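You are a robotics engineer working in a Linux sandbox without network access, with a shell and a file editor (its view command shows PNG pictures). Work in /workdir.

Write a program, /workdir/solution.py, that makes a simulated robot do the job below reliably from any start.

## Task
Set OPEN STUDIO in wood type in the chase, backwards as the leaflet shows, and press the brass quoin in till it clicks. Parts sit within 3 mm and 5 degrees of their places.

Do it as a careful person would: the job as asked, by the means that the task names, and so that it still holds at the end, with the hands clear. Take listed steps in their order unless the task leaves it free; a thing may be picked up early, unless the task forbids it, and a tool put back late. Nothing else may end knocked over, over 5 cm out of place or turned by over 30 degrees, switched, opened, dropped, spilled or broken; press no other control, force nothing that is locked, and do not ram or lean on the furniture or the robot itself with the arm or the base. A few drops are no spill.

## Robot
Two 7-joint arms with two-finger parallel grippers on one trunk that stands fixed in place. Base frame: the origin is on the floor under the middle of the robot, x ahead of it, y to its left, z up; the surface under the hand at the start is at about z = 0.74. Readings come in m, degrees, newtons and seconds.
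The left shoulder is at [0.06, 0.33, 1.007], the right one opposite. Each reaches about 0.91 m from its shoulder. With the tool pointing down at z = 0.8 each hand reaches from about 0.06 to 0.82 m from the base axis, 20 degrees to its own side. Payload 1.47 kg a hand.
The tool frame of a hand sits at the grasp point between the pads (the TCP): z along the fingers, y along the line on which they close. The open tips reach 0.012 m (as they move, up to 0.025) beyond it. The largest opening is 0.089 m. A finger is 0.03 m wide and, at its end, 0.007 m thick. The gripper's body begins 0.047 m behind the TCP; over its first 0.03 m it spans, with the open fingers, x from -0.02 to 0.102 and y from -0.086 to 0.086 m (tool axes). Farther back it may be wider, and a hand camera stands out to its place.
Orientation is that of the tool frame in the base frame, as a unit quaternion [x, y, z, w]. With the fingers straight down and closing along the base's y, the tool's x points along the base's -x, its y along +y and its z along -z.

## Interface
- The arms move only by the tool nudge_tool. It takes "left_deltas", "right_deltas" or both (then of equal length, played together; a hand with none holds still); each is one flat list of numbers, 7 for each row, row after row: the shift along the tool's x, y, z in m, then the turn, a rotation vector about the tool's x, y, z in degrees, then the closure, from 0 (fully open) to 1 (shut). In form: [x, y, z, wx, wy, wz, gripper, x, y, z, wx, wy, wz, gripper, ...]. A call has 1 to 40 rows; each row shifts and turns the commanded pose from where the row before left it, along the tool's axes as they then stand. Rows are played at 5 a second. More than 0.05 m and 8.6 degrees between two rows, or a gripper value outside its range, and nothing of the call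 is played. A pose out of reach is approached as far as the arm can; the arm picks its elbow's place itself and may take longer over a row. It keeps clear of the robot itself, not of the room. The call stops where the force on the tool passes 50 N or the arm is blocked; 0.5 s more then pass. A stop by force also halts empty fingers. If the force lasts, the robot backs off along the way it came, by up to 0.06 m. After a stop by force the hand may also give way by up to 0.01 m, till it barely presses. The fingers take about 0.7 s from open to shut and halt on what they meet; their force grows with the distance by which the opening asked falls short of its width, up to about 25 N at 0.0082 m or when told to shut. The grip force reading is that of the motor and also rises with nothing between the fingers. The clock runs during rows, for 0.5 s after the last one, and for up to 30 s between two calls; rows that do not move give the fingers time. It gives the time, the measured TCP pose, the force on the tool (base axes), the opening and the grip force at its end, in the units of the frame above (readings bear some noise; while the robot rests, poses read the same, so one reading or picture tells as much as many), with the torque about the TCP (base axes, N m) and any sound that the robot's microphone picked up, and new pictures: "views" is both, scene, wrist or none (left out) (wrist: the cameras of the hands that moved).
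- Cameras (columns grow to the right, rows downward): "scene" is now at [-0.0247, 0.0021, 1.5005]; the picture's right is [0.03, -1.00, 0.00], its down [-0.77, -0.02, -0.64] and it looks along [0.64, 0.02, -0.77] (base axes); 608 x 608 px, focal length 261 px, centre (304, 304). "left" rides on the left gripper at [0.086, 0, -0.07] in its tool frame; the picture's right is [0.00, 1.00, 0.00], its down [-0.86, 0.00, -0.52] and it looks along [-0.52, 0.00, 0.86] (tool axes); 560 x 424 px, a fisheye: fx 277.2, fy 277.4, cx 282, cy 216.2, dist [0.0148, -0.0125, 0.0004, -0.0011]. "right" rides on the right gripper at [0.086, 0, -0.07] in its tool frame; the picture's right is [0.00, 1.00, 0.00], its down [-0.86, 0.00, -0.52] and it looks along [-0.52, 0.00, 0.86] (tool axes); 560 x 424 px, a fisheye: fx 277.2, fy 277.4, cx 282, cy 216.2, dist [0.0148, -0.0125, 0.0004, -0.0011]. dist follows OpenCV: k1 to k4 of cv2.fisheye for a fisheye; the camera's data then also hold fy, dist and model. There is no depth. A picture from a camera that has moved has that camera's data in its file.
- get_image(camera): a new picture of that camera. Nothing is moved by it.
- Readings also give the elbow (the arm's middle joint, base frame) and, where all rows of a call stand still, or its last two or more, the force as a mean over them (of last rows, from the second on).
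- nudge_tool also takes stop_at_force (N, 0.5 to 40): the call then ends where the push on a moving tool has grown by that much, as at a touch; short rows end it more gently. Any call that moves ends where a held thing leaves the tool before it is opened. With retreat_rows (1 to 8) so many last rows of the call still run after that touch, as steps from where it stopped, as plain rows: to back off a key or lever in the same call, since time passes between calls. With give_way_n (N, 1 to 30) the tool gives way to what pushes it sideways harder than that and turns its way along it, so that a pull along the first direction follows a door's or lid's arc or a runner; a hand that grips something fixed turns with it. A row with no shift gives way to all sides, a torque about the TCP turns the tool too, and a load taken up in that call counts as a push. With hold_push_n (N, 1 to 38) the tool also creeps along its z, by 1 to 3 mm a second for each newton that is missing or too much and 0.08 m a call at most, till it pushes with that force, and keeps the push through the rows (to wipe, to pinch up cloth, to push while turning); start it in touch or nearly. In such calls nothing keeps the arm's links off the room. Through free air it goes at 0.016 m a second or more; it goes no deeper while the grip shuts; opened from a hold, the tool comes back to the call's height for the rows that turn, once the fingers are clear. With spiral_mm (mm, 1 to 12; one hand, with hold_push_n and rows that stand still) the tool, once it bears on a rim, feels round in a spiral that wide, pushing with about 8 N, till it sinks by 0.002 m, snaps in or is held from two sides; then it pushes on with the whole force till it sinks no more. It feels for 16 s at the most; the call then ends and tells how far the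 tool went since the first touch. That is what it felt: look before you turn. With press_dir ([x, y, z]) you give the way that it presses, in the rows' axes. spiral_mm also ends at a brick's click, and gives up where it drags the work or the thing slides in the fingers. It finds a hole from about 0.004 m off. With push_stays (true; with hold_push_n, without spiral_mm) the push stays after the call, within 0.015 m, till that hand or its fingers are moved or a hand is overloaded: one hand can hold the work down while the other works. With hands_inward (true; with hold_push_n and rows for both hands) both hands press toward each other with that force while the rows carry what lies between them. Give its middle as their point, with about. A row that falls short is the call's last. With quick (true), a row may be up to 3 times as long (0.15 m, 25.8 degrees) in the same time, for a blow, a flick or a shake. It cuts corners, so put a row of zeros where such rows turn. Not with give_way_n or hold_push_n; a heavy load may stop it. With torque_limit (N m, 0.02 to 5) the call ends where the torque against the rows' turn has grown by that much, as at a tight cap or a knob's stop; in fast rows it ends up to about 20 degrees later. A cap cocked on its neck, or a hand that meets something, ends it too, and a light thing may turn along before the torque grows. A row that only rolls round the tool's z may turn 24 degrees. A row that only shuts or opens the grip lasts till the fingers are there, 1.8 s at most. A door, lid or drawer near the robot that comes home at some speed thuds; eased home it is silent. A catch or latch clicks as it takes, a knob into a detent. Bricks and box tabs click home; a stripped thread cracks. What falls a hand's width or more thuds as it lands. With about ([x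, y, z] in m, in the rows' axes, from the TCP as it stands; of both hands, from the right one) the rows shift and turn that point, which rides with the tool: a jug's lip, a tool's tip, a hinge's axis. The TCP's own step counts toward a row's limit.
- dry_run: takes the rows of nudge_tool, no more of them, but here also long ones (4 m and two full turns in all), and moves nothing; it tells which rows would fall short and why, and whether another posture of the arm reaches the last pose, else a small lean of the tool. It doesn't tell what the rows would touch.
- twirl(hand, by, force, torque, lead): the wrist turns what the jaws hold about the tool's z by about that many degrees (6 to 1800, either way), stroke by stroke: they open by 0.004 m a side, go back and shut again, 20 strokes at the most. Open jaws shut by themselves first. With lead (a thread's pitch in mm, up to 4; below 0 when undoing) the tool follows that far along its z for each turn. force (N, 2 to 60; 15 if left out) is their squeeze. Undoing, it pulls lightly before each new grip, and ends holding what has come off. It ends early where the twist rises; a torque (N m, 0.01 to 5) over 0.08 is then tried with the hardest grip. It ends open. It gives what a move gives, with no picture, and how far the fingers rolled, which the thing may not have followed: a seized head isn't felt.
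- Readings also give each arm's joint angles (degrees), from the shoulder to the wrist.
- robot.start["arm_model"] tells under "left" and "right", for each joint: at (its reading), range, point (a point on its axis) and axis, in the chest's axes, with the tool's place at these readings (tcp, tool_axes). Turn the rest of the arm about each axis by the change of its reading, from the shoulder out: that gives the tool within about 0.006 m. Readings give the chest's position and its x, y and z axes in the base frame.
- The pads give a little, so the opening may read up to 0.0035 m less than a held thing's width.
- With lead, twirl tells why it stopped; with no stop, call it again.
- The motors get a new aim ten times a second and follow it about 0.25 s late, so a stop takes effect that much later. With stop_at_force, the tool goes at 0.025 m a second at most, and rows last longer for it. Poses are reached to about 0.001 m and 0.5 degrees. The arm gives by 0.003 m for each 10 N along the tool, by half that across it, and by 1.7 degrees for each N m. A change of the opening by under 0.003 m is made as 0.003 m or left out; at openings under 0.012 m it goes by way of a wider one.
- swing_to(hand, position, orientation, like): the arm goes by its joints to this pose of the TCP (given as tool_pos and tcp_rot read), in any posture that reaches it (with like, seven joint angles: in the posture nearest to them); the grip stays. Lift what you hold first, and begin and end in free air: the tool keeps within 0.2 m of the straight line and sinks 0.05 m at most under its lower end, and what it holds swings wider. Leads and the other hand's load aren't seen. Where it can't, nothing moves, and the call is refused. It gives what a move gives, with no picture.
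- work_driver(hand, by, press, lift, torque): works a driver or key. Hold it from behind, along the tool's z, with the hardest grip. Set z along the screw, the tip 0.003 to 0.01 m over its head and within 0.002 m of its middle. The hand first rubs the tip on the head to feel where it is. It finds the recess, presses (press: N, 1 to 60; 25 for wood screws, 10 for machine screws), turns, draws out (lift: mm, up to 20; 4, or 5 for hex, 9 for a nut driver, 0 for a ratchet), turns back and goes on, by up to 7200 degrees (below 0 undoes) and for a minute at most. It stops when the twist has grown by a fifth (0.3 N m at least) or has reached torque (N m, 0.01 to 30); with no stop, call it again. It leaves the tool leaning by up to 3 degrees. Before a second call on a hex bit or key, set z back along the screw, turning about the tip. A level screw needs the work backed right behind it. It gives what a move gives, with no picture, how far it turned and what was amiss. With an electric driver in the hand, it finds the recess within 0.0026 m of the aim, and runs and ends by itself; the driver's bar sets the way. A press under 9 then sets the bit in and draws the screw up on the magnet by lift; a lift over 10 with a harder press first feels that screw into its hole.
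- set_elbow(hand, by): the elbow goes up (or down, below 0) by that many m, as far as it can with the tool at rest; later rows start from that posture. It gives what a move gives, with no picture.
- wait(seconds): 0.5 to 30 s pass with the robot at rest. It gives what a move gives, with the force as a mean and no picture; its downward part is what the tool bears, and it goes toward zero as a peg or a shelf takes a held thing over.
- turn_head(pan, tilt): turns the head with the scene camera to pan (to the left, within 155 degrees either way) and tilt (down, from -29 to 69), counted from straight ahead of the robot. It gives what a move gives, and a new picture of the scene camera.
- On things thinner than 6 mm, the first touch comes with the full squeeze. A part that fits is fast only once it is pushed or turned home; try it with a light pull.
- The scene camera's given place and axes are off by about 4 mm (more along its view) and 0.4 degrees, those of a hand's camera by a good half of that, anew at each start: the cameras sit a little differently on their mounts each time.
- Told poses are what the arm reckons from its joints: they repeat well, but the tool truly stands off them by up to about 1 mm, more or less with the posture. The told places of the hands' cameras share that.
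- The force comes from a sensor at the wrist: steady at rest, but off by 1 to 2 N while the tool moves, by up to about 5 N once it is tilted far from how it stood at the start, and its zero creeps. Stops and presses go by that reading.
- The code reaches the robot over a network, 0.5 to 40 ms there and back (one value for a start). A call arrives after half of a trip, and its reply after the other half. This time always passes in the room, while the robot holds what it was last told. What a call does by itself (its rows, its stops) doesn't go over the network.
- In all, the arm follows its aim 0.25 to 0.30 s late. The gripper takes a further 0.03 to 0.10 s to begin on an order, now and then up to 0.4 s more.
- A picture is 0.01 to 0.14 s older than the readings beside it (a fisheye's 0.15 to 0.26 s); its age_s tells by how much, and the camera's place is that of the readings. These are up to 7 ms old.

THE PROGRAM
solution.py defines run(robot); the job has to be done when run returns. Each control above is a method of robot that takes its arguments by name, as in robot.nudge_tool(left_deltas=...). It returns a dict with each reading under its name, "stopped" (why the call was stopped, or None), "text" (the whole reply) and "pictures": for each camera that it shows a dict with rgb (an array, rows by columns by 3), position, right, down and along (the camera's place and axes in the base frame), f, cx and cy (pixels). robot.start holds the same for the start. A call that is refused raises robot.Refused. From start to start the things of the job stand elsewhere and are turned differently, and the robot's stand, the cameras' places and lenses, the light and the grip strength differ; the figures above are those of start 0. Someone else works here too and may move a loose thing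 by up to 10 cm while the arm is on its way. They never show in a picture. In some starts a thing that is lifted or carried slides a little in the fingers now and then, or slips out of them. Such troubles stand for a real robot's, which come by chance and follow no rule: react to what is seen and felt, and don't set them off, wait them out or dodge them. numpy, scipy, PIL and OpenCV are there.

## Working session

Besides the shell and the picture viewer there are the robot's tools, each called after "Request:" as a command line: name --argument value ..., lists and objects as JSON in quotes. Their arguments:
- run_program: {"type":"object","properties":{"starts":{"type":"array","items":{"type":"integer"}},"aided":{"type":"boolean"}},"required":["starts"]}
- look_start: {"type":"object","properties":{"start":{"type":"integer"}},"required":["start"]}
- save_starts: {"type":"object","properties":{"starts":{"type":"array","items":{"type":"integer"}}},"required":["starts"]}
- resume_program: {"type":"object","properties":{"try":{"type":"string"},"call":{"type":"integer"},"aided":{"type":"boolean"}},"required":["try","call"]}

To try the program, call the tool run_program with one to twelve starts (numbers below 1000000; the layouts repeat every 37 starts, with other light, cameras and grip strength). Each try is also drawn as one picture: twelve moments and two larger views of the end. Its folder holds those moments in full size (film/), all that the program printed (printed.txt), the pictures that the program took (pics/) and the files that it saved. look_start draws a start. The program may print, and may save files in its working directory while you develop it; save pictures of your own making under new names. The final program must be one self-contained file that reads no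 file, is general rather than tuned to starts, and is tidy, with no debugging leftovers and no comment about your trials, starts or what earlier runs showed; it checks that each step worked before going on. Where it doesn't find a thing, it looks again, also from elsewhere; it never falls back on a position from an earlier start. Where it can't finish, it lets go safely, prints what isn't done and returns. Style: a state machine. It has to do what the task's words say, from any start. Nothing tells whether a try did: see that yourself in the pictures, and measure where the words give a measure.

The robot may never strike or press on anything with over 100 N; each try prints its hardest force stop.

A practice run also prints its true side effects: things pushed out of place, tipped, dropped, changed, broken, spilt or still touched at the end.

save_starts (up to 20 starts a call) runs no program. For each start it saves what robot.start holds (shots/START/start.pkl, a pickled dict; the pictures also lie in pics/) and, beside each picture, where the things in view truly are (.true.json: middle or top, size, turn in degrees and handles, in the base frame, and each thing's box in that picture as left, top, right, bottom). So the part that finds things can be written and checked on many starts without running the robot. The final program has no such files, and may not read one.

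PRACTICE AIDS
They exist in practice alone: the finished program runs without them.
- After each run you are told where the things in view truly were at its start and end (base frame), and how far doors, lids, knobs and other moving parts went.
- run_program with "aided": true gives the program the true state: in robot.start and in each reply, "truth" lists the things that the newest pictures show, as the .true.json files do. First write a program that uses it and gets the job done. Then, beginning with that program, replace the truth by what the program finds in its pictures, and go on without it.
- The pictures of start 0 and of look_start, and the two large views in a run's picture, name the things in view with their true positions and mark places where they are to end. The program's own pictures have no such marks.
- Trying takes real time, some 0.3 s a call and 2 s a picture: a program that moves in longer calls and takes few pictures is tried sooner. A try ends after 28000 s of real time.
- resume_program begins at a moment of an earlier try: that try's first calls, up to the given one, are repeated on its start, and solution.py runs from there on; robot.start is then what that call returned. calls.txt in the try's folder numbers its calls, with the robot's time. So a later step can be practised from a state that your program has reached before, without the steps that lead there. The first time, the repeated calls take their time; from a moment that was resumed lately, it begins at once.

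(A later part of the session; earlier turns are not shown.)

```bash
cd /workdir; cat src/c_picture.py src/d_fit.py
```

```text
# ---------------------------------------------------------------- pictures

# A colour is (lightness, red over green, green over blue) in logarithms, taken against the board's.
# Each material: its range of lightness; mean, slope with lightness and spread of either hue; its weight.
COLOURS = ((DARK, (-2.4, -0.6), (-0.05, 0.00, 0.060), (-0.14, 0.00, 0.130), 1.0),
           (DARK, (-0.6, -0.1), (-0.11, 0.00, 0.045), (-0.22, 0.00, 0.080), 0.3),
           (PALE, (-1.0, 0.55), (0.020, -0.17, 0.030), (0.155, -0.17, 0.055), 0.5),
           (PALE, (-1.6, -0.7), (0.120, -0.16, 0.055), (0.270, -0.10, 0.060), 0.3),
           (RED, (-1.8, 0.15), (0.240, -0.14, 0.060), (0.230, -0.08, 0.090), 0.5),
           (BRASS, (-1.7, 0.20), (0.040, -0.22, 0.070), (0.500, -0.15, 0.160), 0.7),
           (GROUND, (-0.6, 0.80), (-0.01, -0.15, 0.024), (-0.005, -0.10, 0.036), 1.0))
TABLE_COLOUR = np.array([0.44, -0.10, -0.055])


def colour_of(rgb):
    red, green, blue = np.moveaxis(np.log(rgb + 8.0), -1, 0)
    return np.stack([(red + green + blue) / 3, red - green, green - blue], -1)


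def material_shares(colour):
    """For each material, how likely each pixel is to show it."""
    light = colour[..., 0]
    shares = np.zeros((5, *light.shape), np.float32)
    for material, (low, high), *hues, weight in COLOURS:
        a, b = ((colour[..., k + 1] - mean - slope * light) / spread for k, (mean, slope, spread) in enumerate(hues))
        misfit = (a * a + b * b - 1.2 * a * b) / 0.64 + ((light - np.clip(light, low, high)) / 0.12) ** 2
        shares[material] += weight / (hues[0][2] * hues[1][2]) * (1 + misfit / 8) ** -5
    return shares / (shares.sum(0) + 0.15)


class Picture:
    """A picture with its camera's geometry."""

    def __init__(self, data):
        self.rgb = np.asarray(data['rgb'])
        axes = np.column_stack([data['right'], data['down'], data['along']])
        self.camera = Pose(data['position'], Rotation.from_matrix(axes).as_matrix())
        self.focal = np.array([data['f'], data.get('fy', data['f'])], float)
        self.centre = np.array([data['cx'], data['cy']], float)
        self.dist = data.get('dist')
        self.clear = np.ones(self.rgb.shape[:2], np.float32)

    def shows(self, uv):
        return sample(self.clear, uv) > 0.99

    def bend(self, angle):
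        k, a2 = self.dist, angle * angle
        return angle * (1 + a2 * (k[0] + a2 * (k[1] + a2 * (k[2] + a2 * k[3]))))

    def project(self, points):
        local = self.camera.to_local(points)
        across, depth = local[..., :2], local[..., 2:]
        if self.dist is None:
            return self.centre + self.focal * across / np.maximum(depth, 1e-3)
        radius = np.sqrt(across[..., :1] ** 2 + across[..., 1:] ** 2) + 1e-9
        angle = np.minimum(np.arctan2(radius, depth), 1.6)
        return self.centre + self.focal * across * (self.bend(angle) / radius)

    def rays(self, uv):
        across = (np.asarray(uv, float) - self.centre) / self.focal
        radius = np.linalg.norm(across, axis=-1, keepdims=True) + 1e-9
        angle = radius.copy()
        for _ in range(3):
            angle *= radius / self.bend(angle)
        return np.concatenate([across / radius * np.sin(angle), np.cos(angle)], -1) @ self.camera.R.T

    def on_level(self, uv, z):
        rays = self.rays(uv)
        return self.camera.p + rays * (z - self.camera.p[2]) / np.minimum(rays[..., 2:], -0.05)


class HandPicture(Picture):
    """A picture of a hand's camera, whose pose in the tool's frame is mount."""

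    def __init__(self, data, tool, gap, mount):
        super().__init__(data)
        self.tool, self.mount = tool, mount
        self.camera = tool @ mount
        self.smooth = cv2.GaussianBlur(self.rgb.astype(np.float32), (0, 0), 0.7)
        self.clear = self.clear_of_hand(gap)
        light = self.smooth.mean(2)
        grain = np.abs(light[:, 2:] - light[:, :-2]) / (light[:, 1:-1] + 25)
        self.grain = max(float(np.median(grain[self.clear[:, 1:-1] > 0])), 0.003)
        self.warmth = self.shares = self.bare = self.votes = None

    def take_standard(self, board_colour):
        """Sort the pixels into materials, given the colour that the board has in this picture."""
        colour = (colour_of(self.smooth) - board_colour).astype(np.float32)
        self.warmth = colour[..., 1] + colour[..., 2]
        self.shares = material_shares(colour)
        self.bare = (self.shares[DARK] < 0.5) * (self.warmth > -0.38).astype(np.float32)
        self.votes = 2 * self.shares[:GROUND] - 1
        self.votes[PALE] += 0.5 * self.shares[GROUND]

    def clear_of_hand(self, gap):
        """Mask of the pixels that neither the hand nor the lens's rim covers."""
        clear = np.zeros(self.rgb.shape[:2], np.uint8)
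        cv2.circle(clear, tuple(int(v) for v in self.centre), int(1.04 * self.focal[0]), 1, -1)
        clear[:2] = clear[365:] = clear[:, :2] = clear[:, -2:] = 0
        y, z = gap / 2, tip_reach(gap) - 1 * MM
        for s in (-1, 1):
            for width, outline in (
                    (0.0155, [(y, z), (y + FINGER_TIP, z), (y + FINGER_TIP, z - 0.04), (y, z - 0.04)]),
                    (0.010, [(y, z - 0.005), (y + 0.013, z - 0.005), (y + 0.013, z - 0.04), (y, z - 0.04)]),
                    (0.015, [(y + 0.001, z - 0.037), (y + 0.016, z - 0.037), (y + 0.04, z - 0.05),
                             (y + 0.04, z - 0.07), (0.015, -0.06)])):
                corners = [(x * width, s * a, b) for x in (-1, 1) for a, b in outline]
                points = np.vstack([np.linspace(a, b, 5) for a, b in itertools.combinations(corners, 2)])
                hull = cv2.convexHull(np.round(self.project(self.tool.to_world(points))).astype(np.int32))
                cv2.fillConvexPoly(clear, hull, 0)
        return cv2.erode(clear, np.ones((5, 5), np.uint8)).astype(np.float32)

    def nearest_edges(self, uv, normal, polarity, reach):
        """Offsets (px) to the likeliest edge along each normal, and how distinct that is (0 to 1)."""
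        steps = np.arange(-int(2 * reach) - 3, int(2 * reach) + 4) * 0.5
        line = uv[:, None] + steps[:, None] * normal[:, None]
        aside = normal[:, None, ::-1] * (-1, 1)
        profile = sample(self.smooth, np.stack([line - aside, line, line + aside])).mean(0)
        change = profile[:, 4:] - profile[:, :-4]
        size = np.where(polarity[:, None] != 0, np.maximum(polarity[:, None] * change.mean(2), 0),
                        np.sqrt(np.mean(change ** 2 + 3 * (change - change.mean(2, keepdims=True)) ** 2, 2)))
        contrast = size / (profile[:, 2:-2].mean(2) + 25)
        floor = np.where(polarity != 0, 0.2, 0.03 + 3 * self.grain)[:, None]
        distinct = contrast ** 2 / (contrast ** 2 + floor ** 2)
        before, here, after = size[:, :-2], size[:, 1:-1], size[:, 2:]
        offsets = steps[3:-3]
        merit = (here >= before) * (here > after) * distinct[:, 1:-1] * np.exp(-(offsets / reach) ** 2)
        rows, best = np.arange(len(uv)), merit.argmax(1)
        before, here, after = before[rows, best], here[rows, best], after[rows, best]
        fine = 0.25 * (after - before) / np.maximum(2 * here - before - after, 1e-6)
        return offsets[best] + np.clip(fine, -0.25, 0.25), (merit[rows, best] > 0) * distinct[rows, best + 1]


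# ------------------------------------------------------ fitting to pictures

def hidden(points, eye, boxes):
    """Which points lie behind one of the boxes (pose, half size), seen from the eye."""
    covered = np.zeros(len(points), bool)
    for pose, half in boxes:
        start = pose.to_local(eye)
        way = pose.to_local(points) - start + 1e-12
        a, b = (-half - start) / way, (half - start) / way
        enter, leave = np.minimum(a, b).max(1), np.maximum(a, b).min(1)
        covered |= (enter < leave) & (enter < 0.985) & (leave > 0)
    return covered


def measure_edges(shape, pose, picture, reach, boxes=(), masked=True):
    """For the shape's visible edge points: index, offset (px), distinctness and Jacobian."""
    eye = picture.camera.p
    index, local = shape.edges_from(pose.to_local(eye))
    points = pose.to_world(local)
    uv = picture.project(points)
    if masked:
        keep = picture.shows(uv) & ~hidden(points, eye, boxes)
        index, points, uv = index[keep], points[keep], uv[keep]
    if len(index) < 6:
        return None
    slope = (picture.project(points[:, None] + 1e-4 * np.eye(3)) - uv[:, None]) / 1e-4
    tangent = np.einsum('nk,nkj->nj', shape.tangent[index] @ pose.R.T, slope)
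    normal = unit(tangent[:, ::-1] * (-1, 1))
    gain = np.einsum('nkj,nj->nk', slope, normal)
    polarity = np.sign(np.sum(gain * (shape.to_light[index] @ pose.R.T), 1))
    scale = picture.focal[0] / np.linalg.norm(pose.p - eye)
    offset, distinct = picture.nearest_edges(uv, normal, polarity, np.clip(reach * scale, 1.5, 14))
    return index, offset, distinct, np.hstack([gain, np.cross(points - pose.p, gain)])


FREE = (0.02, 0.02, 0.02, 25, 25, 25)
LEVEL = (0.02, 0.02, 1e-5, 0.01, 0.01, 25)


def fit(shape, pose, pictures, freedom=FREE, reaches=(4, 3, 2, 1.5, 1, 1), boxes=(), axes=np.eye(3), masked=True):
    """Pull a pose onto the pictures' edges.

    freedom tells how far it may go along and about the given axes; reaches are
    the search widths of the rounds in mm.
    """
    basis = np.kron(np.eye(2), axes) * np.concatenate([freedom[:3], np.radians(freedom[3:])])
    gone = np.zeros(6)
    for reach in reaches:
        found = [measure_edges(shape, pose, picture, reach * MM, boxes, masked) for picture in pictures]
        found = [m for m in found if m is not None]
        if not found:
            break
        _, offset, distinct, jacobian = (np.concatenate(column) for column in zip(*found))
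        jacobian = jacobian @ basis
        step = np.zeros(6)
        for spread in (2 * reach, reach, max(0.6 * reach, 0.7)):
            weight = distinct ** 2 / (1 + ((offset - jacobian @ step) / spread) ** 2) ** 2
            weighted = jacobian.T * weight
            step = np.linalg.solve(weighted @ jacobian + np.eye(6), weighted @ offset - gone)
        gone += step
        move = basis @ step
        pose = Pose(pose.p + move[:3], Rotation.from_rotvec(move[3:]).as_matrix() @ pose.R)
    return pose


def edge_support(shape, pose, pictures, boxes=(), masked=True):
    """The share of the shape's visible edges that the pictures show, and how many points tell it."""
    found = [measure_edges(shape, pose, picture, 1.2 * MM, boxes, masked) for picture in pictures]
    values = [m[2] * np.exp(-(m[1] / 1.3) ** 2) for m in found if m is not None]
    if not values:
        return 0.0, 0
    values = np.concatenate(values)
    return float(values.mean()), len(values)


def find_mount(shots, mount):
    """The camera's true pose on the hand, from the open fingers in pictures (data, tool pose)."""
    fingers = open_fingers_shape()
    pictures = [HandPicture(data, Pose((0, 0, 0)), FULL_GAP, mount) for data, _ in shots]
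    seen = fit(fingers, Pose((0, 0, 0)), pictures, (0.003, 0.003, 0.003, 0.03, 0.03, 0.03),
               (6, 5, 3, 2, 1, 1), masked=False)
    return seen.inverse() @ mount, edge_support(fingers, seen, pictures, masked=False)[0]
```

```bash
cd /workdir; sed -n 1,300p src/e_bench.py
```

```text
# ------------------------------------------------------ what is on the bench

CHASE_OUTER = np.array([191, 166]) * MM
CHASE_INNER = np.array([159, 134]) * MM
CHASE_FLOOR, CHASE_WALL = 4 * MM, 10 * MM
RIB_SIZE, RIB_PLACE = np.array([6, 17, 4]) * MM, 32 * MM
BOARD_SIZE = np.array([0.8, 0.3, 0.012])
LEAFLET_SIZE, LEAFLET_LEAN = np.array([0.42, 0.30]), 18
RIGHT, AHEAD = np.eye(3)[:2]
BACK_OFF = 3 * MM
SAME_BOTH_WAYS = ('O', 'N', 'S', 'I', 'spacer', 'stick', 'quoin')
FAMILIES = (((DARK, PALE), tuple(LETTER_WIDTHS)), ((RED,), ('spacer', 'stick')), ((BRASS,), ('quoin',)))
FACES_UP = [np.eye(3), turn((0, 1, 0), 90), turn((0, 1, 0), -90),
            turn((1, 0, 0), 90), turn((1, 0, 0), -90), turn((0, 1, 0), 180)]


def slab_shape(size, low, high, spacing):
    shape = Shape((*size, high - low))
    shape.add_box((*-size / 2, low), (*size / 2, high), spacing)
    return shape


CHASE = slab_shape(CHASE_OUTER, -CHASE_FLOOR, CHASE_WALL - 1.1 * MM, 2 * MM)      # its rim is bevelled
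BOARD = slab_shape(BOARD_SIZE[:2], -BOARD_SIZE[2], 0, 5 * MM)


def find_slab(pictures, size, z, hollow=(0, 0)):
    """Where a dark, level rectangle or frame lies in the pictures, and how well it matches."""
    step, rim = 4 * MM, 0.03
    grid = np.stack(np.meshgrid(np.arange(0.1, 1.25, step), np.arange(-0.9, 0.9, step), [z], indexing='ij'), -1)[:, :, 0]
    tone = total = 0
    for picture in pictures:
        uv = picture.project(grid)
        colour = colour_of(sample(picture.rgb.astype(np.float32), uv))
        weight = (picture.shows(uv) + 1e-4) / np.linalg.norm(grid - picture.camera.p, axis=-1) ** 8
        tone += weight * (colour @ (0.5, 1, 1) if size[0] < 0.3 else colour[..., 0])
        total += weight
    best = (-1, None)
    for yaw in range(-120, -59, 3):
        axes = turn(UP, yaw)[:2, :2]
        reach = np.ceil(np.abs(axes) @ (size / 2 + rim) / step).astype(int)
        cells = np.abs(np.stack(np.meshgrid(*[np.arange(-n, n + 1) * step for n in reach], indexing='ij'), -1) @ axes)
        outside = (cells - size / 2).max(-1)
        counts = (outside < rim) & (2 * cells >= hollow).any(-1)
        match = np.nan_to_num(cv2.matchTemplate((tone / total).astype(np.float32), (outside > 0).astype(np.float32),
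                                                cv2.TM_CCOEFF_NORMED, mask=counts.astype(np.float32)), posinf=0)
        peak = np.unravel_index(match.argmax(), match.shape)
        if match[peak] > best[0]:
            best = (match[peak], Pose(grid[tuple(peak + reach)], turn(UP, yaw)))
    return best


def box_distance(points, box):
    """How far points lie outside a box (pose, half size); below 0 inside."""
    beyond = np.abs(box[0].to_local(points)) - box[1]
    return np.linalg.norm(np.maximum(beyond, 0), axis=-1) + np.minimum(beyond.max(-1), 0)


def levelled(R):
    """The nearest axes of which one stands straight up."""
    k = np.abs(R[2]).argmax()
    axis = R[:, k] * np.sign(R[2, k])
    return turn(np.cross(axis, UP), angle_between(axis, UP)) @ R


def slant(R):
    """The angle by which a block is off lying on one of its faces."""
    return np.degrees(np.arccos(min(np.abs(R[2]).max(), 1)))


def colour_evidence(shape, places, axes, pictures, boxes=()):
    """For many poses: the area (mm2) whose colour speaks for the shape less that against, and all its area."""
    evidence, area, views = np.zeros((3, len(places)))
    points = places[:, None] + shape.spot @ axes.transpose(0, 2, 1)
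    for picture in pictures:
        sight = np.einsum('ki,kij->kj', unit(picture.camera.p - places), axes)
        weight = np.maximum(sight @ shape.normal.T, 0) * shape.area
        which, spot = np.nonzero(weight)
        weight, seen = weight[which, spot], points[which, spot]
        u, v = np.clip(np.round(picture.project(seen)), 0, np.array(picture.clear.shape[::-1]) - 1).astype(int).T
        clear = picture.clear[v, u] * ~hidden(seen, picture.camera.p, boxes)
        evidence += np.bincount(which, weight * clear * picture.votes[shape.material[spot], v, u], len(places))
        shown = np.bincount(which, weight * clear, len(places))
        area += shown
        views += shown / np.bincount(which, weight, len(places))
    views = np.maximum(views, 0.7)
    return evidence / views, area / views


class Part:
    """One piece of type or furniture, and where it was last seen."""

    def __init__(self, kind, pose):
        self.kind, self.shape, self.pose = kind, SHAPES[kind], pose
        if kind not in LETTER_WIDTHS and pose.tilt > 90:
            self.pose = Pose(pose.p, pose.R @ turn((1, 0, 0), 180))
        self.colour = self.edges = self.evidence = 0.0
        self.views = []

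    @property
    def box(self):
        return self.pose, self.shape.half

    @property
    def merit(self):
        doubt = dict(quoin=0.7, stick=0.85, spacer=0.95).get(self.kind, 1) if self.pose.tilt > 45 else 1
        return doubt * self.evidence * self.edges ** 2

    @property
    def unreadable(self):
        """Whether it's a letter that doesn't lie face up."""
        return self.kind in LETTER_WIDTHS and self.pose.tilt > 50

    @property
    def confirmed(self):
        return self.colour > 0.25 and self.edges > 0.45 or self.colour > 0.1 and self.edges > 0.65

    @property
    def belied(self):
        return self.colour + 2 * self.edges < 1

    def judge(self, pictures, boxes=()):
        """Note how well pictures bear the pose out."""
        evidence, area = colour_evidence(self.shape, self.pose.p[None], self.pose.R[None], pictures, boxes)
        self.evidence, self.colour = max(evidence[0], 0), evidence[0] / max(area[0], 100)
        self.edges = edge_support(self.shape, self.pose, pictures, boxes)[0]
        self.views = pictures
        return self


class Slot:
    """A part's place in the chase when all is pushed up to the far right corner.

    The part is lowered a little off and slid up by feel: along the ways in
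    early while its foot is above the wall, along those in late before it's let
    go. Type is let go short of its row, where the fingers have room beside it;
    sticks and quoin are let go in place, from the height drop.
    """

    def __init__(self, kind, x, y, early, late, short=0.0, drop=0.8 * MM):
        self.kind, self.early, self.late, self.short, self.drop = kind, early, late, short, drop
        self.place = np.array([x, y, SHAPES[kind].half[2]])
        self.part = None


def forme():
    """The slots in the leaflet's order. Type reads from right to left."""
    slots, y = [], CHASE_INNER[1] / 2
    for row in (('spacer', *'OPEN', 'spacer'), 'STUDIO'):
        x = CHASE_INNER[0] / 2
        for k, kind in enumerate(row):
            half = SHAPES[kind].half
            early, late = ([RIGHT], []) if k == len(row) - 1 else ([], [RIGHT])
            slots.append(Slot(kind, x - half[0], y - half[1], early, late, short=16 * MM))
            x -= 2 * half[0]
        y -= 2 * half[1] + SHAPES['stick'].half[1]
        slots.append(Slot('stick', 0, y, [], [AHEAD], drop=10 * MM))
        y -= SHAPES['stick'].half[1]
    return slots + [Slot('quoin', 0, y - SHAPES['quoin'].half[1], [AHEAD], [], drop=3 * MM)]


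class Bench:
    """What is known of the work: chase (middle of its floor), board (middle of its top), leaflet and parts."""

    def __init__(self, chase, board):
        self.chase, self.board = chase, board
        self.leaflet = board @ Pose((0, BOARD_SIZE[1] / 2 + 0.02, -BOARD_SIZE[2]))
        self.slots, self.loose, self.survey = forme(), [], []
        self.lost_chase = False
        self.random = np.random.default_rng(0)

    @property
    def in_forme(self):
        return [slot.part for slot in self.slots if slot.part]

    @property
    def table_z(self):
        return self.board.p[2] - BOARD_SIZE[2]

    def off_board(self, points):
        return (np.abs(self.board.to_local(points)[..., :2]) - BOARD_SIZE[:2] / 2).max(-1)

    def off_chase(self, points, size=CHASE_OUTER):
        return (np.abs(self.chase.to_local(points)[..., :2]) - size / 2).max(-1)

    def ground_under(self, points):
        ground = np.select([self.off_chase(points, CHASE_INNER + 0.004) < 0, self.off_chase(points) < 0,
                            self.off_board(points) < 0],
                           [self.chase.p[2], self.chase.p[2] + CHASE_WALL, self.board.p[2]], self.table_z)
        for part in self.in_forme:
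            over = (np.abs(part.pose.to_local(points)) < part.shape.half + 1 * MM)[..., :2].all(-1)
            ground = np.where(over, part.pose.p[2] + part.shape.half[2], ground)
        return ground

    def chase_boxes(self):
        """Its floor, its walls and the ribs that hold the quoin."""
        outer, inner = CHASE_OUTER / 2, CHASE_INNER / 2
        wall, z = (outer - inner) / 2, CHASE_WALL / 2
        boxes = [((0, 0, -CHASE_FLOOR / 2), (*outer, CHASE_FLOOR / 2))]
        for s in (-1, 1):
            boxes += [((s * (inner[0] + wall[0]), 0, z), (wall[0], outer[1], z)),
                      ((0, s * (inner[1] + wall[1]), z), (outer[0], wall[1], z)),
                      ((s * RIB_PLACE, RIB_SIZE[1] / 2 - inner[1], RIB_SIZE[2] / 2), RIB_SIZE / 2)]
        return [(self.chase @ Pose(middle), np.array(half)) for middle, half in boxes]

    def way_round(self, start, end):
        """Corners by which a part gets into the chase without passing over what is set."""
        if not self.in_forme or self.off_chase(start) < 0 or self.off_chase(end) > 0:
            return []
        x, y, z = self.chase.to_local(start)
        side = np.copysign(CHASE_INNER[0] / 2 + 0.035, x)
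        front = min(slot.place[1] - slot.part.shape.half[1] for slot in self.slots if slot.part) - 0.035
        corners = [(side, y, z)] * int(abs(x) < abs(side)) + [(side, front, z)]
        return list(self.chase.to_world(corners)) if y > front else []

    def board_box(self):
        return self.board @ Pose((0, 0, -BOARD_SIZE[2] / 2)), BOARD_SIZE / 2

    def leaflet_box(self):
        half = np.array([LEAFLET_SIZE[0] / 2 + 0.04, 0.05, LEAFLET_SIZE[1] / 2])
        return self.leaflet @ Pose((0, 0, 0), turn((1, 0, 0), -LEAFLET_LEAN)) @ Pose((0, *half[1:])), half

    def clashes(self, shape, places, axes, but=None):
        """For many poses of a part, whether it would reach well into one that is set."""
        boxes = [part.box for part in self.in_forme if part is not but]
        return clearance(places, axes, (np.zeros((1, 3)), shape.half[None]), boxes) < -3 * MM

    def boxes_near(self, point, but=None, within=0.07):
        """The things that may hide what lies at a point."""
        boxes = [part.box for part in self.loose + self.in_forme if part is not but]
        return [box for box in boxes + self.chase_boxes() + [self.board_box()] if box_distance(point, box) < within]

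    # ---- the fixed things

    def read_colours(self, picture):
        """Give a picture its votes for each material, with the board and the table as the standard."""
        uv = np.stack(np.meshgrid(*[np.arange(0, n, 6) for n in picture.clear.shape[::-1]]), -1).reshape(-1, 2)
        points = picture.on_level(uv, self.board.p[2])
        off = self.off_board(points)
        plain = (picture.shows(uv) & (self.off_chase(points) > 0.025) & (np.abs(off) > 0.015) & (off < 0.15)
                 & (self.board.to_local(points)[:, 1] < BOARD_SIZE[1] / 2))
        values = colour_of(sample(picture.smooth, uv)) - np.outer(off > 0, TABLE_COLOUR)
        picture.take_standard(np.median(values[plain] if plain.sum() > 30 else values, axis=0))

    def measure_fixed_things(self, pictures):
        """Fit chase, board and leaflet; tells whether the first two were seen."""
        match, chase = find_slab(pictures, CHASE_OUTER, self.chase.p[2] + 6 * MM, CHASE_INNER * bool(self.in_forme))
        boxes, freedom = [part.box for part in self.in_forme], (0.03, 0.03, 0.002, 0.01, 0.01, 5)
        chase = fit(CHASE, chase.shifted(-6 * MM * UP), pictures, freedom, (6, 5, 4, 3, 2, 1.5), boxes)
        # Two cameras never quite agree, which would show as a false height: each tells it by itself.
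        z = np.mean([fit(CHASE, chase, list(own), freedom, boxes=boxes).p[2]
                     for _, own in itertools.groupby(pictures, lambda picture: picture.mount)])
        chase = fit(CHASE, Pose((*chase.p[:2], z), chase.R), pictures, LEVEL, (2, 1.5, 1, 1), boxes)
        board = self.board if self.survey else self.board.shifted(chase.p - self.chase.p)
        board = fit(BOARD, Pose((*board.p[:2], chase.p[2] - CHASE_FLOOR), board.R), pictures, LEVEL,
                    (15, 12, 8, 5, 3, 2, 1.5, 1, 1))
        dbg('fixed', match, chase.p * 1000, chase.yaw, board.p * 1000, edge_support(CHASE, chase, pictures)[0], edge_support(BOARD, board, pictures)[0])
        if match < 0.6 or min(edge_support(CHASE, chase, pictures)[0], edge_support(BOARD, board, pictures)[0]) < 0.3:
            return False
        self.move_chase(chase)
        self.board, self.survey, self.lost_chase = board, pictures, False
        for picture in pictures:
            self.read_colours(picture)
        self.measure_leaflet(pictures)
        return True

    def measure_leaflet(self, pictures):
        """Find the leaflet's foot: where white paper begins behind the board, on the left and on the right."""
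        depths = BOARD_SIZE[1] / 2 + np.arange(0.012, 0.15, 0.002)
        feet = []
        for side in (-1, 1):
            grid = np.stack(np.meshgrid(side * np.linspace(0.03, 0.17, 30), depths, [-BOARD_SIZE[2]]), -1)[:, :, 0]
            points = self.board.to_world(grid)
            white, seen = np.zeros((2, len(depths)))
            for picture in pictures:
                uv = picture.project(points)
                shown = picture.shows(uv) & (np.linalg.norm(points - picture.camera.p, axis=-1) < 0.36)
                white += np.sum(shown & (sample(picture.warmth, uv) < -0.4), 1)
                seen += shown.sum(1)
            feet.append(depths[np.argmax(white > 0.4 * seen + 2)])
        yaw = np.clip(np.degrees((feet[1] - feet[0]) / 0.2), -3, 3)
        self.leaflet = self.board @ Pose((0, min(np.mean(feet), min(feet) + 0.005), -BOARD_SIZE[2]), turn(UP, yaw))

    def is_bare(self, spot, radius):
        """Whether the last survey showed bare table or board all round a spot."""
        points = spot + radius * np.vstack([turn(UP, np.arange(0, 360, 20)) @ (r, 0, 0) for r in (0.35, 0.7, 1)])
        best = np.zeros(len(points))
        for picture in self.survey:
            if np.linalg.norm(picture.camera.p - spot) < 0.42:
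                uv = picture.project(points)
                best = np.maximum(best, picture.shows(uv) * sample(picture.bare, uv))
        return np.mean(best > 0.5) > 0.93

    # ---- the loose parts

    def views_of(self, shape, pose, pictures, least=0.45):
        """The pictures that show a part best, the best first."""
        points = pose.to_world(shape.edge[::7])
```

```bash
cd /workdir; sed -n 300,580p src/e_bench.py
```

```text
        points = pose.to_world(shape.edge[::7])
        share = np.array([picture.shows(picture.project(points)).mean() for picture in pictures])
        distance = np.array([np.linalg.norm(picture.camera.p - pose.p) for picture in pictures])
        order = np.argsort(distance / (share + 0.01))
        return [pictures[k] for k in order[:4] if share[k] > least and distance[k] < 0.42]

    def laid_flat(self, shape, pose, eye):
        """The pose moved along the line of sight till it lies flat on the ground."""
        R = levelled(pose.R)
        z = self.ground_under(pose.p) + np.abs(R[2]) @ shape.half
        return Pose(eye + (pose.p - eye) * (z - eye[2]) / (pose.p[2] - eye[2]), R)

    def could_rest(self, part):
        """Whether a slanting part has a step or another part to lean on."""
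        points = part.pose.to_world(part.shape.edge)
        ground = self.ground_under(points)
        if any(box_distance(points, other.box).min() < 3 * MM for other in self.loose + self.in_forme
               if np.linalg.norm(other.pose.p - part.pose.p) > 0.012):
            return True
        return np.ptp(ground) > 3 * MM and abs(np.min(points[:, 2] - ground)) < 5 * MM

    def settle(self, kind, pose, pictures, boxes, reaches=(3, 2, 1.5, 1, 1)):
        """The part that the pictures show near a pose: lying flat, unless they clearly say otherwise."""
        shape = SHAPES[kind]
        free = Part(kind, fit(shape, pose, pictures, FREE, reaches, boxes)).judge(pictures, boxes)
        free.evidence *= 0.9 if self.could_rest(free) else 0.6
        flats = [self.laid_flat(shape, start, pictures[0].camera.p) for start in (free.pose, pose)]
        if np.linalg.norm(flats[0].p - flats[1].p) < 1.5 * MM:
            del flats[1]
        flat = max((Part(kind, fit(shape, start, pictures, LEVEL, reaches[1:], boxes)).judge(pictures, boxes)
                    for start in flats), key=lambda part: part.merit)
        near = slant(free.pose.R) < 2.5 and np.linalg.norm(free.pose.p - flat.pose.p) < 2.5 * MM
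        return flat if flat.merit > (0.7 if near else 1) * free.merit else free

    def unexplained_patches(self, picture, materials, within):
        """Patches of a picture in a part's colours where no known thing is: (rank, pixel) for each."""
        mask = ((picture.shares[list(materials)].sum(0) > 0.55) * picture.clear).astype(np.uint8)
        if PALE in materials:
            mask = cv2.morphologyEx(mask, cv2.MORPH_CLOSE, np.ones((3, 3), np.uint8))
        known = [part.box for part in self.loose + self.in_forme]
        if DARK in materials:
            iron = self.hull_mask(picture, [(self.chase, np.append(CHASE_OUTER / 2, CHASE_WALL))])
            mask[(iron > 0) & (picture.shares[PALE] < 0.4)] = 0
        mask[self.hull_mask(picture, known) > 0] = 0
        count, labels, stats, middles = cv2.connectedComponentsWithStats(
            cv2.morphologyEx(mask, cv2.MORPH_OPEN, np.ones((3, 3), np.uint8)))
        cut = set(np.unique(labels[cv2.erode(picture.clear, np.ones((5, 5))) == 0]))
        patches = []
        for k in range(1, count):
            place = picture.on_level(middles[k], self.board.p[2] + 0.01)
            distance = np.linalg.norm(place - picture.camera.p)
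            area = stats[k, cv2.CC_STAT_AREA] * (distance / MM / picture.focal[0]) ** 2
            if (distance > within or not 200 < area < 9000 or self.off_board(place) > 0.2
                    or self.board.to_local(place)[1] > BOARD_SIZE[1] / 2 + 0.1
                    or hidden(place[None], picture.camera.p, [self.leaflet_box()])[0]
                    or picture.shares[materials[-1]][labels == k].mean() < 0.2):
                continue
            patches.append((distance + 0.2 * (k in cut), middles[k]))
        return patches

    @staticmethod
    def hull_mask(picture, boxes):
        mask = np.zeros(picture.clear.shape, np.uint8)
        for pose, half in boxes:
            corners = CORNERS * (half + 2 * MM)
            outline = np.vstack([np.linspace(a, b, 5) for a, b in itertools.combinations(corners, 2)])
            cv2.fillConvexPoly(mask, cv2.convexHull(np.round(picture.project(pose.to_world(outline))).astype(np.int32)), 1)
        return mask

    def likely_axes(self, kind, place, fallen):
        """Ways a part may lie at a place: on any face, or tipped over an edge of the board; if fallen, over anything."""
        faces = FACES_UP if kind in LETTER_WIDTHS else FACES_UP[:2] + FACES_UP[3:4] * (kind != 'stick')
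        yaws = turn(UP, np.arange(0, 360 if kind in LETTER_WIDTHS else 180, 4 if kind == 'stick' else 10))
        flat = np.concatenate([yaws @ face for face in faces])
        local, axes = self.board.to_local(place), [flat]
        for k, side in itertools.product((0, 1), (-1, 1)):
            if fallen or abs(side * local[k] - BOARD_SIZE[k] / 2) < 0.04:
                hinge = np.cross(UP, side * self.board.R[:, k])
                axes += [turn(hinge, tip) @ (flat if fallen else yaws) for tip in ((7,) if kind == 'stick' else (16, 30))]
        return np.concatenate(axes)

    def identify(self, picture, pixel, kinds, pictures, fallen):
        """The part that best explains a patch of a picture, if any does."""
        place = picture.on_level(pixel, self.board.p[2] + 0.008)
        boxes = self.boxes_near(place, within=0.04)
        views = [picture] + [view for view in self.views_of(SHAPES['O'], Pose(place), pictures) if view is not picture][:2]
        guesses = []
        for kind in kinds:
            shape, axes = SHAPES[kind], self.likely_axes(kind, place, fallen)
            above = np.abs(axes[:, 2]) @ shape.half
            for ground in set(np.round(self.ground_under(place + 0.014 * CORNERS), 4)):
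                places = picture.on_level(pixel, (ground + above)[:, None])
                evidence = colour_evidence(shape, places, axes, views[:1])[0]
                guesses += [(evidence[k], kind, Pose(places[k], axes[k])) for k in self.distinct_best(evidence, axes)]
        guesses = sorted(guesses, key=lambda guess: -guess[0])[:28 if fallen else 14]
        guesses = [self.climb(kind, pose, views) for _, kind, pose in guesses]
        guesses = sorted(guesses, key=lambda guess: -guess[0])[:10 if fallen else 6]
        parts = []
        for evidence, kind, pose in guesses:
            views = self.views_of(SHAPES[kind], pose, pictures)
            if views and evidence > max(100, 0.6 * guesses[0][0]):
                parts.append(self.settle(kind, pose, views, boxes))
        if not parts:
            return None
        part = self.best_reading(max(parts, key=lambda part: part.merit), boxes)
        return part if part.confirmed else None

    def best_reading(self, part, boxes):
        """The part, or what else might lie in its place: another letter, or the block on another face."""
        pose, views = part.pose, part.views
        if part.kind in LETTER_WIDTHS:
            unseen = collections.Counter('OPENSTUDIO') - collections.Counter(
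                other.kind for other in self.loose + self.in_forme if not other.unreadable)
            others = [Part(kind, pose @ Pose((0, 0, 0), turn(AHEAD, roll) @ turn(UP, yaw)))
                      for kind in LETTER_WIDTHS for roll in (0, 90, 180, 270)
                      for yaw in (0, 180)[:1 if kind in SAME_BOTH_WAYS else 2]]
            others = [other for other in others if not other.unreadable or other.kind in unseen
                      and (part.unreadable or part.edges < 0.7)]
            for other in others:
                if slant(pose.R) < 1:
                    other.pose = self.laid_flat(other.shape, other.pose, other.pose.p + UP)
            others = sorted(others, key=lambda other: -other.judge(views, boxes).merit)[:4 + 4 * part.unreadable]
            bonus = 1 if not part.unreadable else 1.1 if part.kind in unseen else 0.7
        else:
            long_axis = np.eye(3)[part.shape.half.argmax()]
            others, bonus = [Part(part.kind, pose @ Pose((0, 0, 0), turn(long_axis, 90)))], 1
        rival = max((self.settle(other.kind, other.pose, views, boxes) for other in others), key=lambda other: other.merit)
        return rival if rival.merit > bonus * part.merit else part

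    @staticmethod
    def distinct_best(evidence, axes, count=3):
        chosen = []
        for k in np.argsort(-evidence)[:60]:
            if len(chosen) < count and all(np.sum(axes[k] * axes[j]) < 2.5 for j in chosen):
                chosen.append(k)
        return chosen

    def climb(self, kind, pose, pictures):
        """Improve a rough pose by its colours, in a random search that narrows."""
        shape, place, axes = SHAPES[kind], pose.p, pose.R
        spin = np.radians(6) * min(1, 0.03 / shape.half.max())
        for width in (1.3, 1.1, 0.9, 0.7, 0.5, 0.3):
            steps = self.random.normal(size=(40, 6)) * width * (self.random.random((40, 6)) < 0.6)
            steps[0] = 0
            places = place + (steps[:, :3] * (1.5 * MM + 0.1 * shape.half)) @ axes.T * (1, 1, 0.6)
            turned = Rotation.from_rotvec(steps[:, 3:] * spin * (0.5, 0.5, 1)).as_matrix() @ axes
            evidence = colour_evidence(shape, places, turned, pictures)[0]
            best = evidence.argmax()
            place, axes = places[best], turned[best]
        return evidence[best], kind, Pose(place, axes)

    def discover(self, pictures, within=0.4, fallen=False):
        """Add the unknown parts that lie within a range of the cameras; if fallen, search harder for odd poses."""
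        known = len(self.loose)
        for materials, kinds in FAMILIES:
            tried = []
            while True:
                patches = [(rank, k, pixel) for k, picture in enumerate(pictures)
                           for rank, pixel in self.unexplained_patches(picture, materials, within)
                           if not any(j == k and np.linalg.norm(pixel - old) < 4 for j, old in tried)]
                for _, k, pixel in sorted(patches, key=lambda patch: patch[0]):
                    tried.append((k, pixel))
                    part = self.identify(pictures[k], pixel, kinds, pictures, False)
                    if fallen and (part is None or part.edges < 0.7):
                        parts = [part, self.identify(pictures[k], pixel, kinds, pictures, True)]
                        part = max(filter(None, parts), key=lambda part: part.merit, default=None)
                    if (part and all(box_distance(part.pose.p, other.box) > 0 for other in self.loose)
                            and not self.clashes(part.shape, *stacked([part.pose]))[0]):
                        self.loose.append(part)
                        break
                else:
                    break
        self.loose[known:] = [self.best_reading(part, self.boxes_near(part.pose.p, but=part)) if part.unreadable else part
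                              for part in self.loose[known:]]

    def forget_missing(self, pictures):
        """Drop the loose parts that new pictures should show and don't."""
        for part in list(self.loose):
            views = [view for view in self.views_of(part.shape, part.pose, pictures, least=0.7)
                     if np.linalg.norm(view.camera.p - part.pose.p) < 0.26]
            boxes = self.boxes_near(part.pose.p, but=part)
            if views and Part(part.kind, part.pose).judge(views, boxes).colour < -0.1:
                self.loose.remove(part)

    def look_closer(self, part, picture):
        """Measure a loose part anew in a close picture. Gives the part as now known, or None if it's gone."""
        self.loose.remove(part)
        boxes = self.boxes_near(part.pose.p)
        seen = self.settle(part.kind, part.pose, [picture], boxes)
        if max(seen.pose.tilt, part.pose.tilt) > 1 and np.linalg.norm(seen.pose.p - part.pose.p) < 6 * MM:
            together = self.settle(part.kind, part.pose, [picture] + part.views[:3], boxes)
            if Part(together.kind, together.pose).judge([picture], boxes).edges > 0.8 * seen.edges:
                seen = together
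        seen = self.best_reading(seen, boxes)
        if not seen.confirmed or seen.colour + seen.edges < 0.9:
            return None
        self.loose.append(seen)
        return seen

    # ---- the forme

    def find_seated(self, slot, pictures):
        """A slot's part as the pictures show it, standing on the chase's floor near where it was."""
        shape, was = slot.part.shape, self.chase.inverse() @ slot.part.pose
        boxes = self.boxes_near(slot.part.pose.p, but=slot.part, within=0.1)
        steps = np.array(list(itertools.product(np.arange(-8, 7, 2) * MM, np.arange(-10, 7, 2) * MM, (-6, -3, 0, 3, 6))))
        steps[:, 2] *= min(1, 0.03 / shape.half[0])
        places, axes = was.p + steps * (1, 1, 0), turn(UP, steps[:, 2]) @ was.R
        inside = (np.abs(places) + np.abs(axes) @ shape.half)[:, :2] < CHASE_INNER / 2 + 2 * MM
        places, axes = self.chase.to_world(places), self.chase.R @ axes
        possible = inside.all(1) & ~self.clashes(shape, places, axes, but=slot.part)
        evidence = colour_evidence(shape, places, axes, pictures, boxes)[0] - 1e4 * ~possible
        starts = [slot.part.pose] + [Pose(places[k], axes[k]) for k in np.argsort(-evidence)[:2]]
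        freedom = (0.4 * MM if slot.kind == 'stick' else 2 * MM, 2 * MM, 1e-5, 0.01, 0.01, 3)
        parts = [Part(slot.kind, fit(shape, start, pictures, freedom, (1.5, 1.5, 1, 1), boxes, self.chase.R))
                 .judge(pictures, boxes) for start in starts]
        parts[0].evidence *= 1.1
        return max(parts, key=lambda part: part.merit)

    def stands_at(self, slot, part, short=3 * MM, skew=4):
        """Whether a part stands in a slot, or no more than so far short of it and so many degrees askew."""
        local = self.chase.inverse() @ part.pose
        x, y, z = local.p - slot.place
        period = 180 if slot.kind in SAME_BOTH_WAYS else 360
        return (part.kind == slot.kind and part.pose.tilt < 6 and abs(x) < 5 * MM and -short < y < 3 * MM
                and abs(z) < 3 * MM and abs((local.yaw + period / 2) % period - period / 2) < skew)

    def review_forme(self, pictures):
        """Measure the set parts anew. Gives the slots whose parts are in doubt."""
        doubts = []
        for slot in self.slots:
            if slot.part:
                views = self.views_of(slot.part.shape, slot.part.pose, pictures)
                part = self.find_seated(slot, views) if views else slot.part
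                local = self.chase.inverse() @ part.pose
                dbg('  forme', slot.kind, (local.p - slot.place)[:2] * 1000, (local.yaw + 90) % 180 - 90, part.colour, part.edges, show=not part.confirmed)
                if part.belied:
                    doubts.append(slot)
                elif part.confirmed or not slot.part.confirmed:
                    slot.part = part
        return doubts

    def follow_chase(self, pictures, boxes=()):
        """Measure the chase anew, since it may slide; what is set in it goes along. Tells whether it was seen."""
        boxes = [part.box for part in self.in_forme + self.loose] + list(boxes)
        for reaches in ((2.5, 1.5, 1, 1), (10, 7, 5, 3, 2, 1, 1)):
            chase = fit(CHASE, self.chase, pictures, (0.005, 0.005, 1e-5, 0.01, 0.01, 2), reaches, boxes)
            support, count = edge_support(CHASE, chase, pictures, boxes)
            dbg('  follow', support, count)
            if support > 0.5 and count > 60:
                self.move_chase(chase)
                return True
        return False

    def move_chase(self, chase):
        for part in self.in_forme:
            part.pose = chase @ self.chase.inverse() @ part.pose
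        self.chase = chase


def find_in_hand(kind, expected, picture):
    """The held part: as it was taken, unless the picture clearly shows that it slid down or turned between the pads."""
    shape, across = SHAPES[kind], picture.tool.R[:, 1]
    axes = np.column_stack([unit(np.cross(across, UP)), across, UP])

    def fitted(start, freedom):
        return Part(kind, fit(shape, start, [picture], freedom, (2.5, 2, 1.5, 1, 0.7), axes=axes)).judge([picture])

    still = fitted(expected, (1.5 * MM, 0.3 * MM, 0.15 * MM, 1, 1, 1))
    slides = np.array(list(itertools.product(np.arange(-9, 10, 3) * MM, np.arange(0, -13, -3) * MM, range(-32, 33, 8))))
    slides[:, 2] *= min(1, 0.03 / shape.half.max())
    places = expected.p + slides[:, :2] @ axes[:, ::2].T
    turned = turn(axes[:, 1], slides[:, 2]) @ expected.R
    evidence = colour_evidence(shape, places, turned, [picture])[0]
    slid = [fitted(start, (3 * MM, 0.3 * MM, 0.01, 1, 20, 1))
            for start in [expected] + [Pose(places[k], turned[k]) for k in np.argsort(-evidence)[:3]]]
    slid = [part for part in slid if part.merit > 1.2 * still.merit and part.edges > still.edges + 0.06
            and part.pose.p[2] < expected.p[2] + 2 * MM]
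    return max(slid + [still], key=lambda part: part.merit)
```

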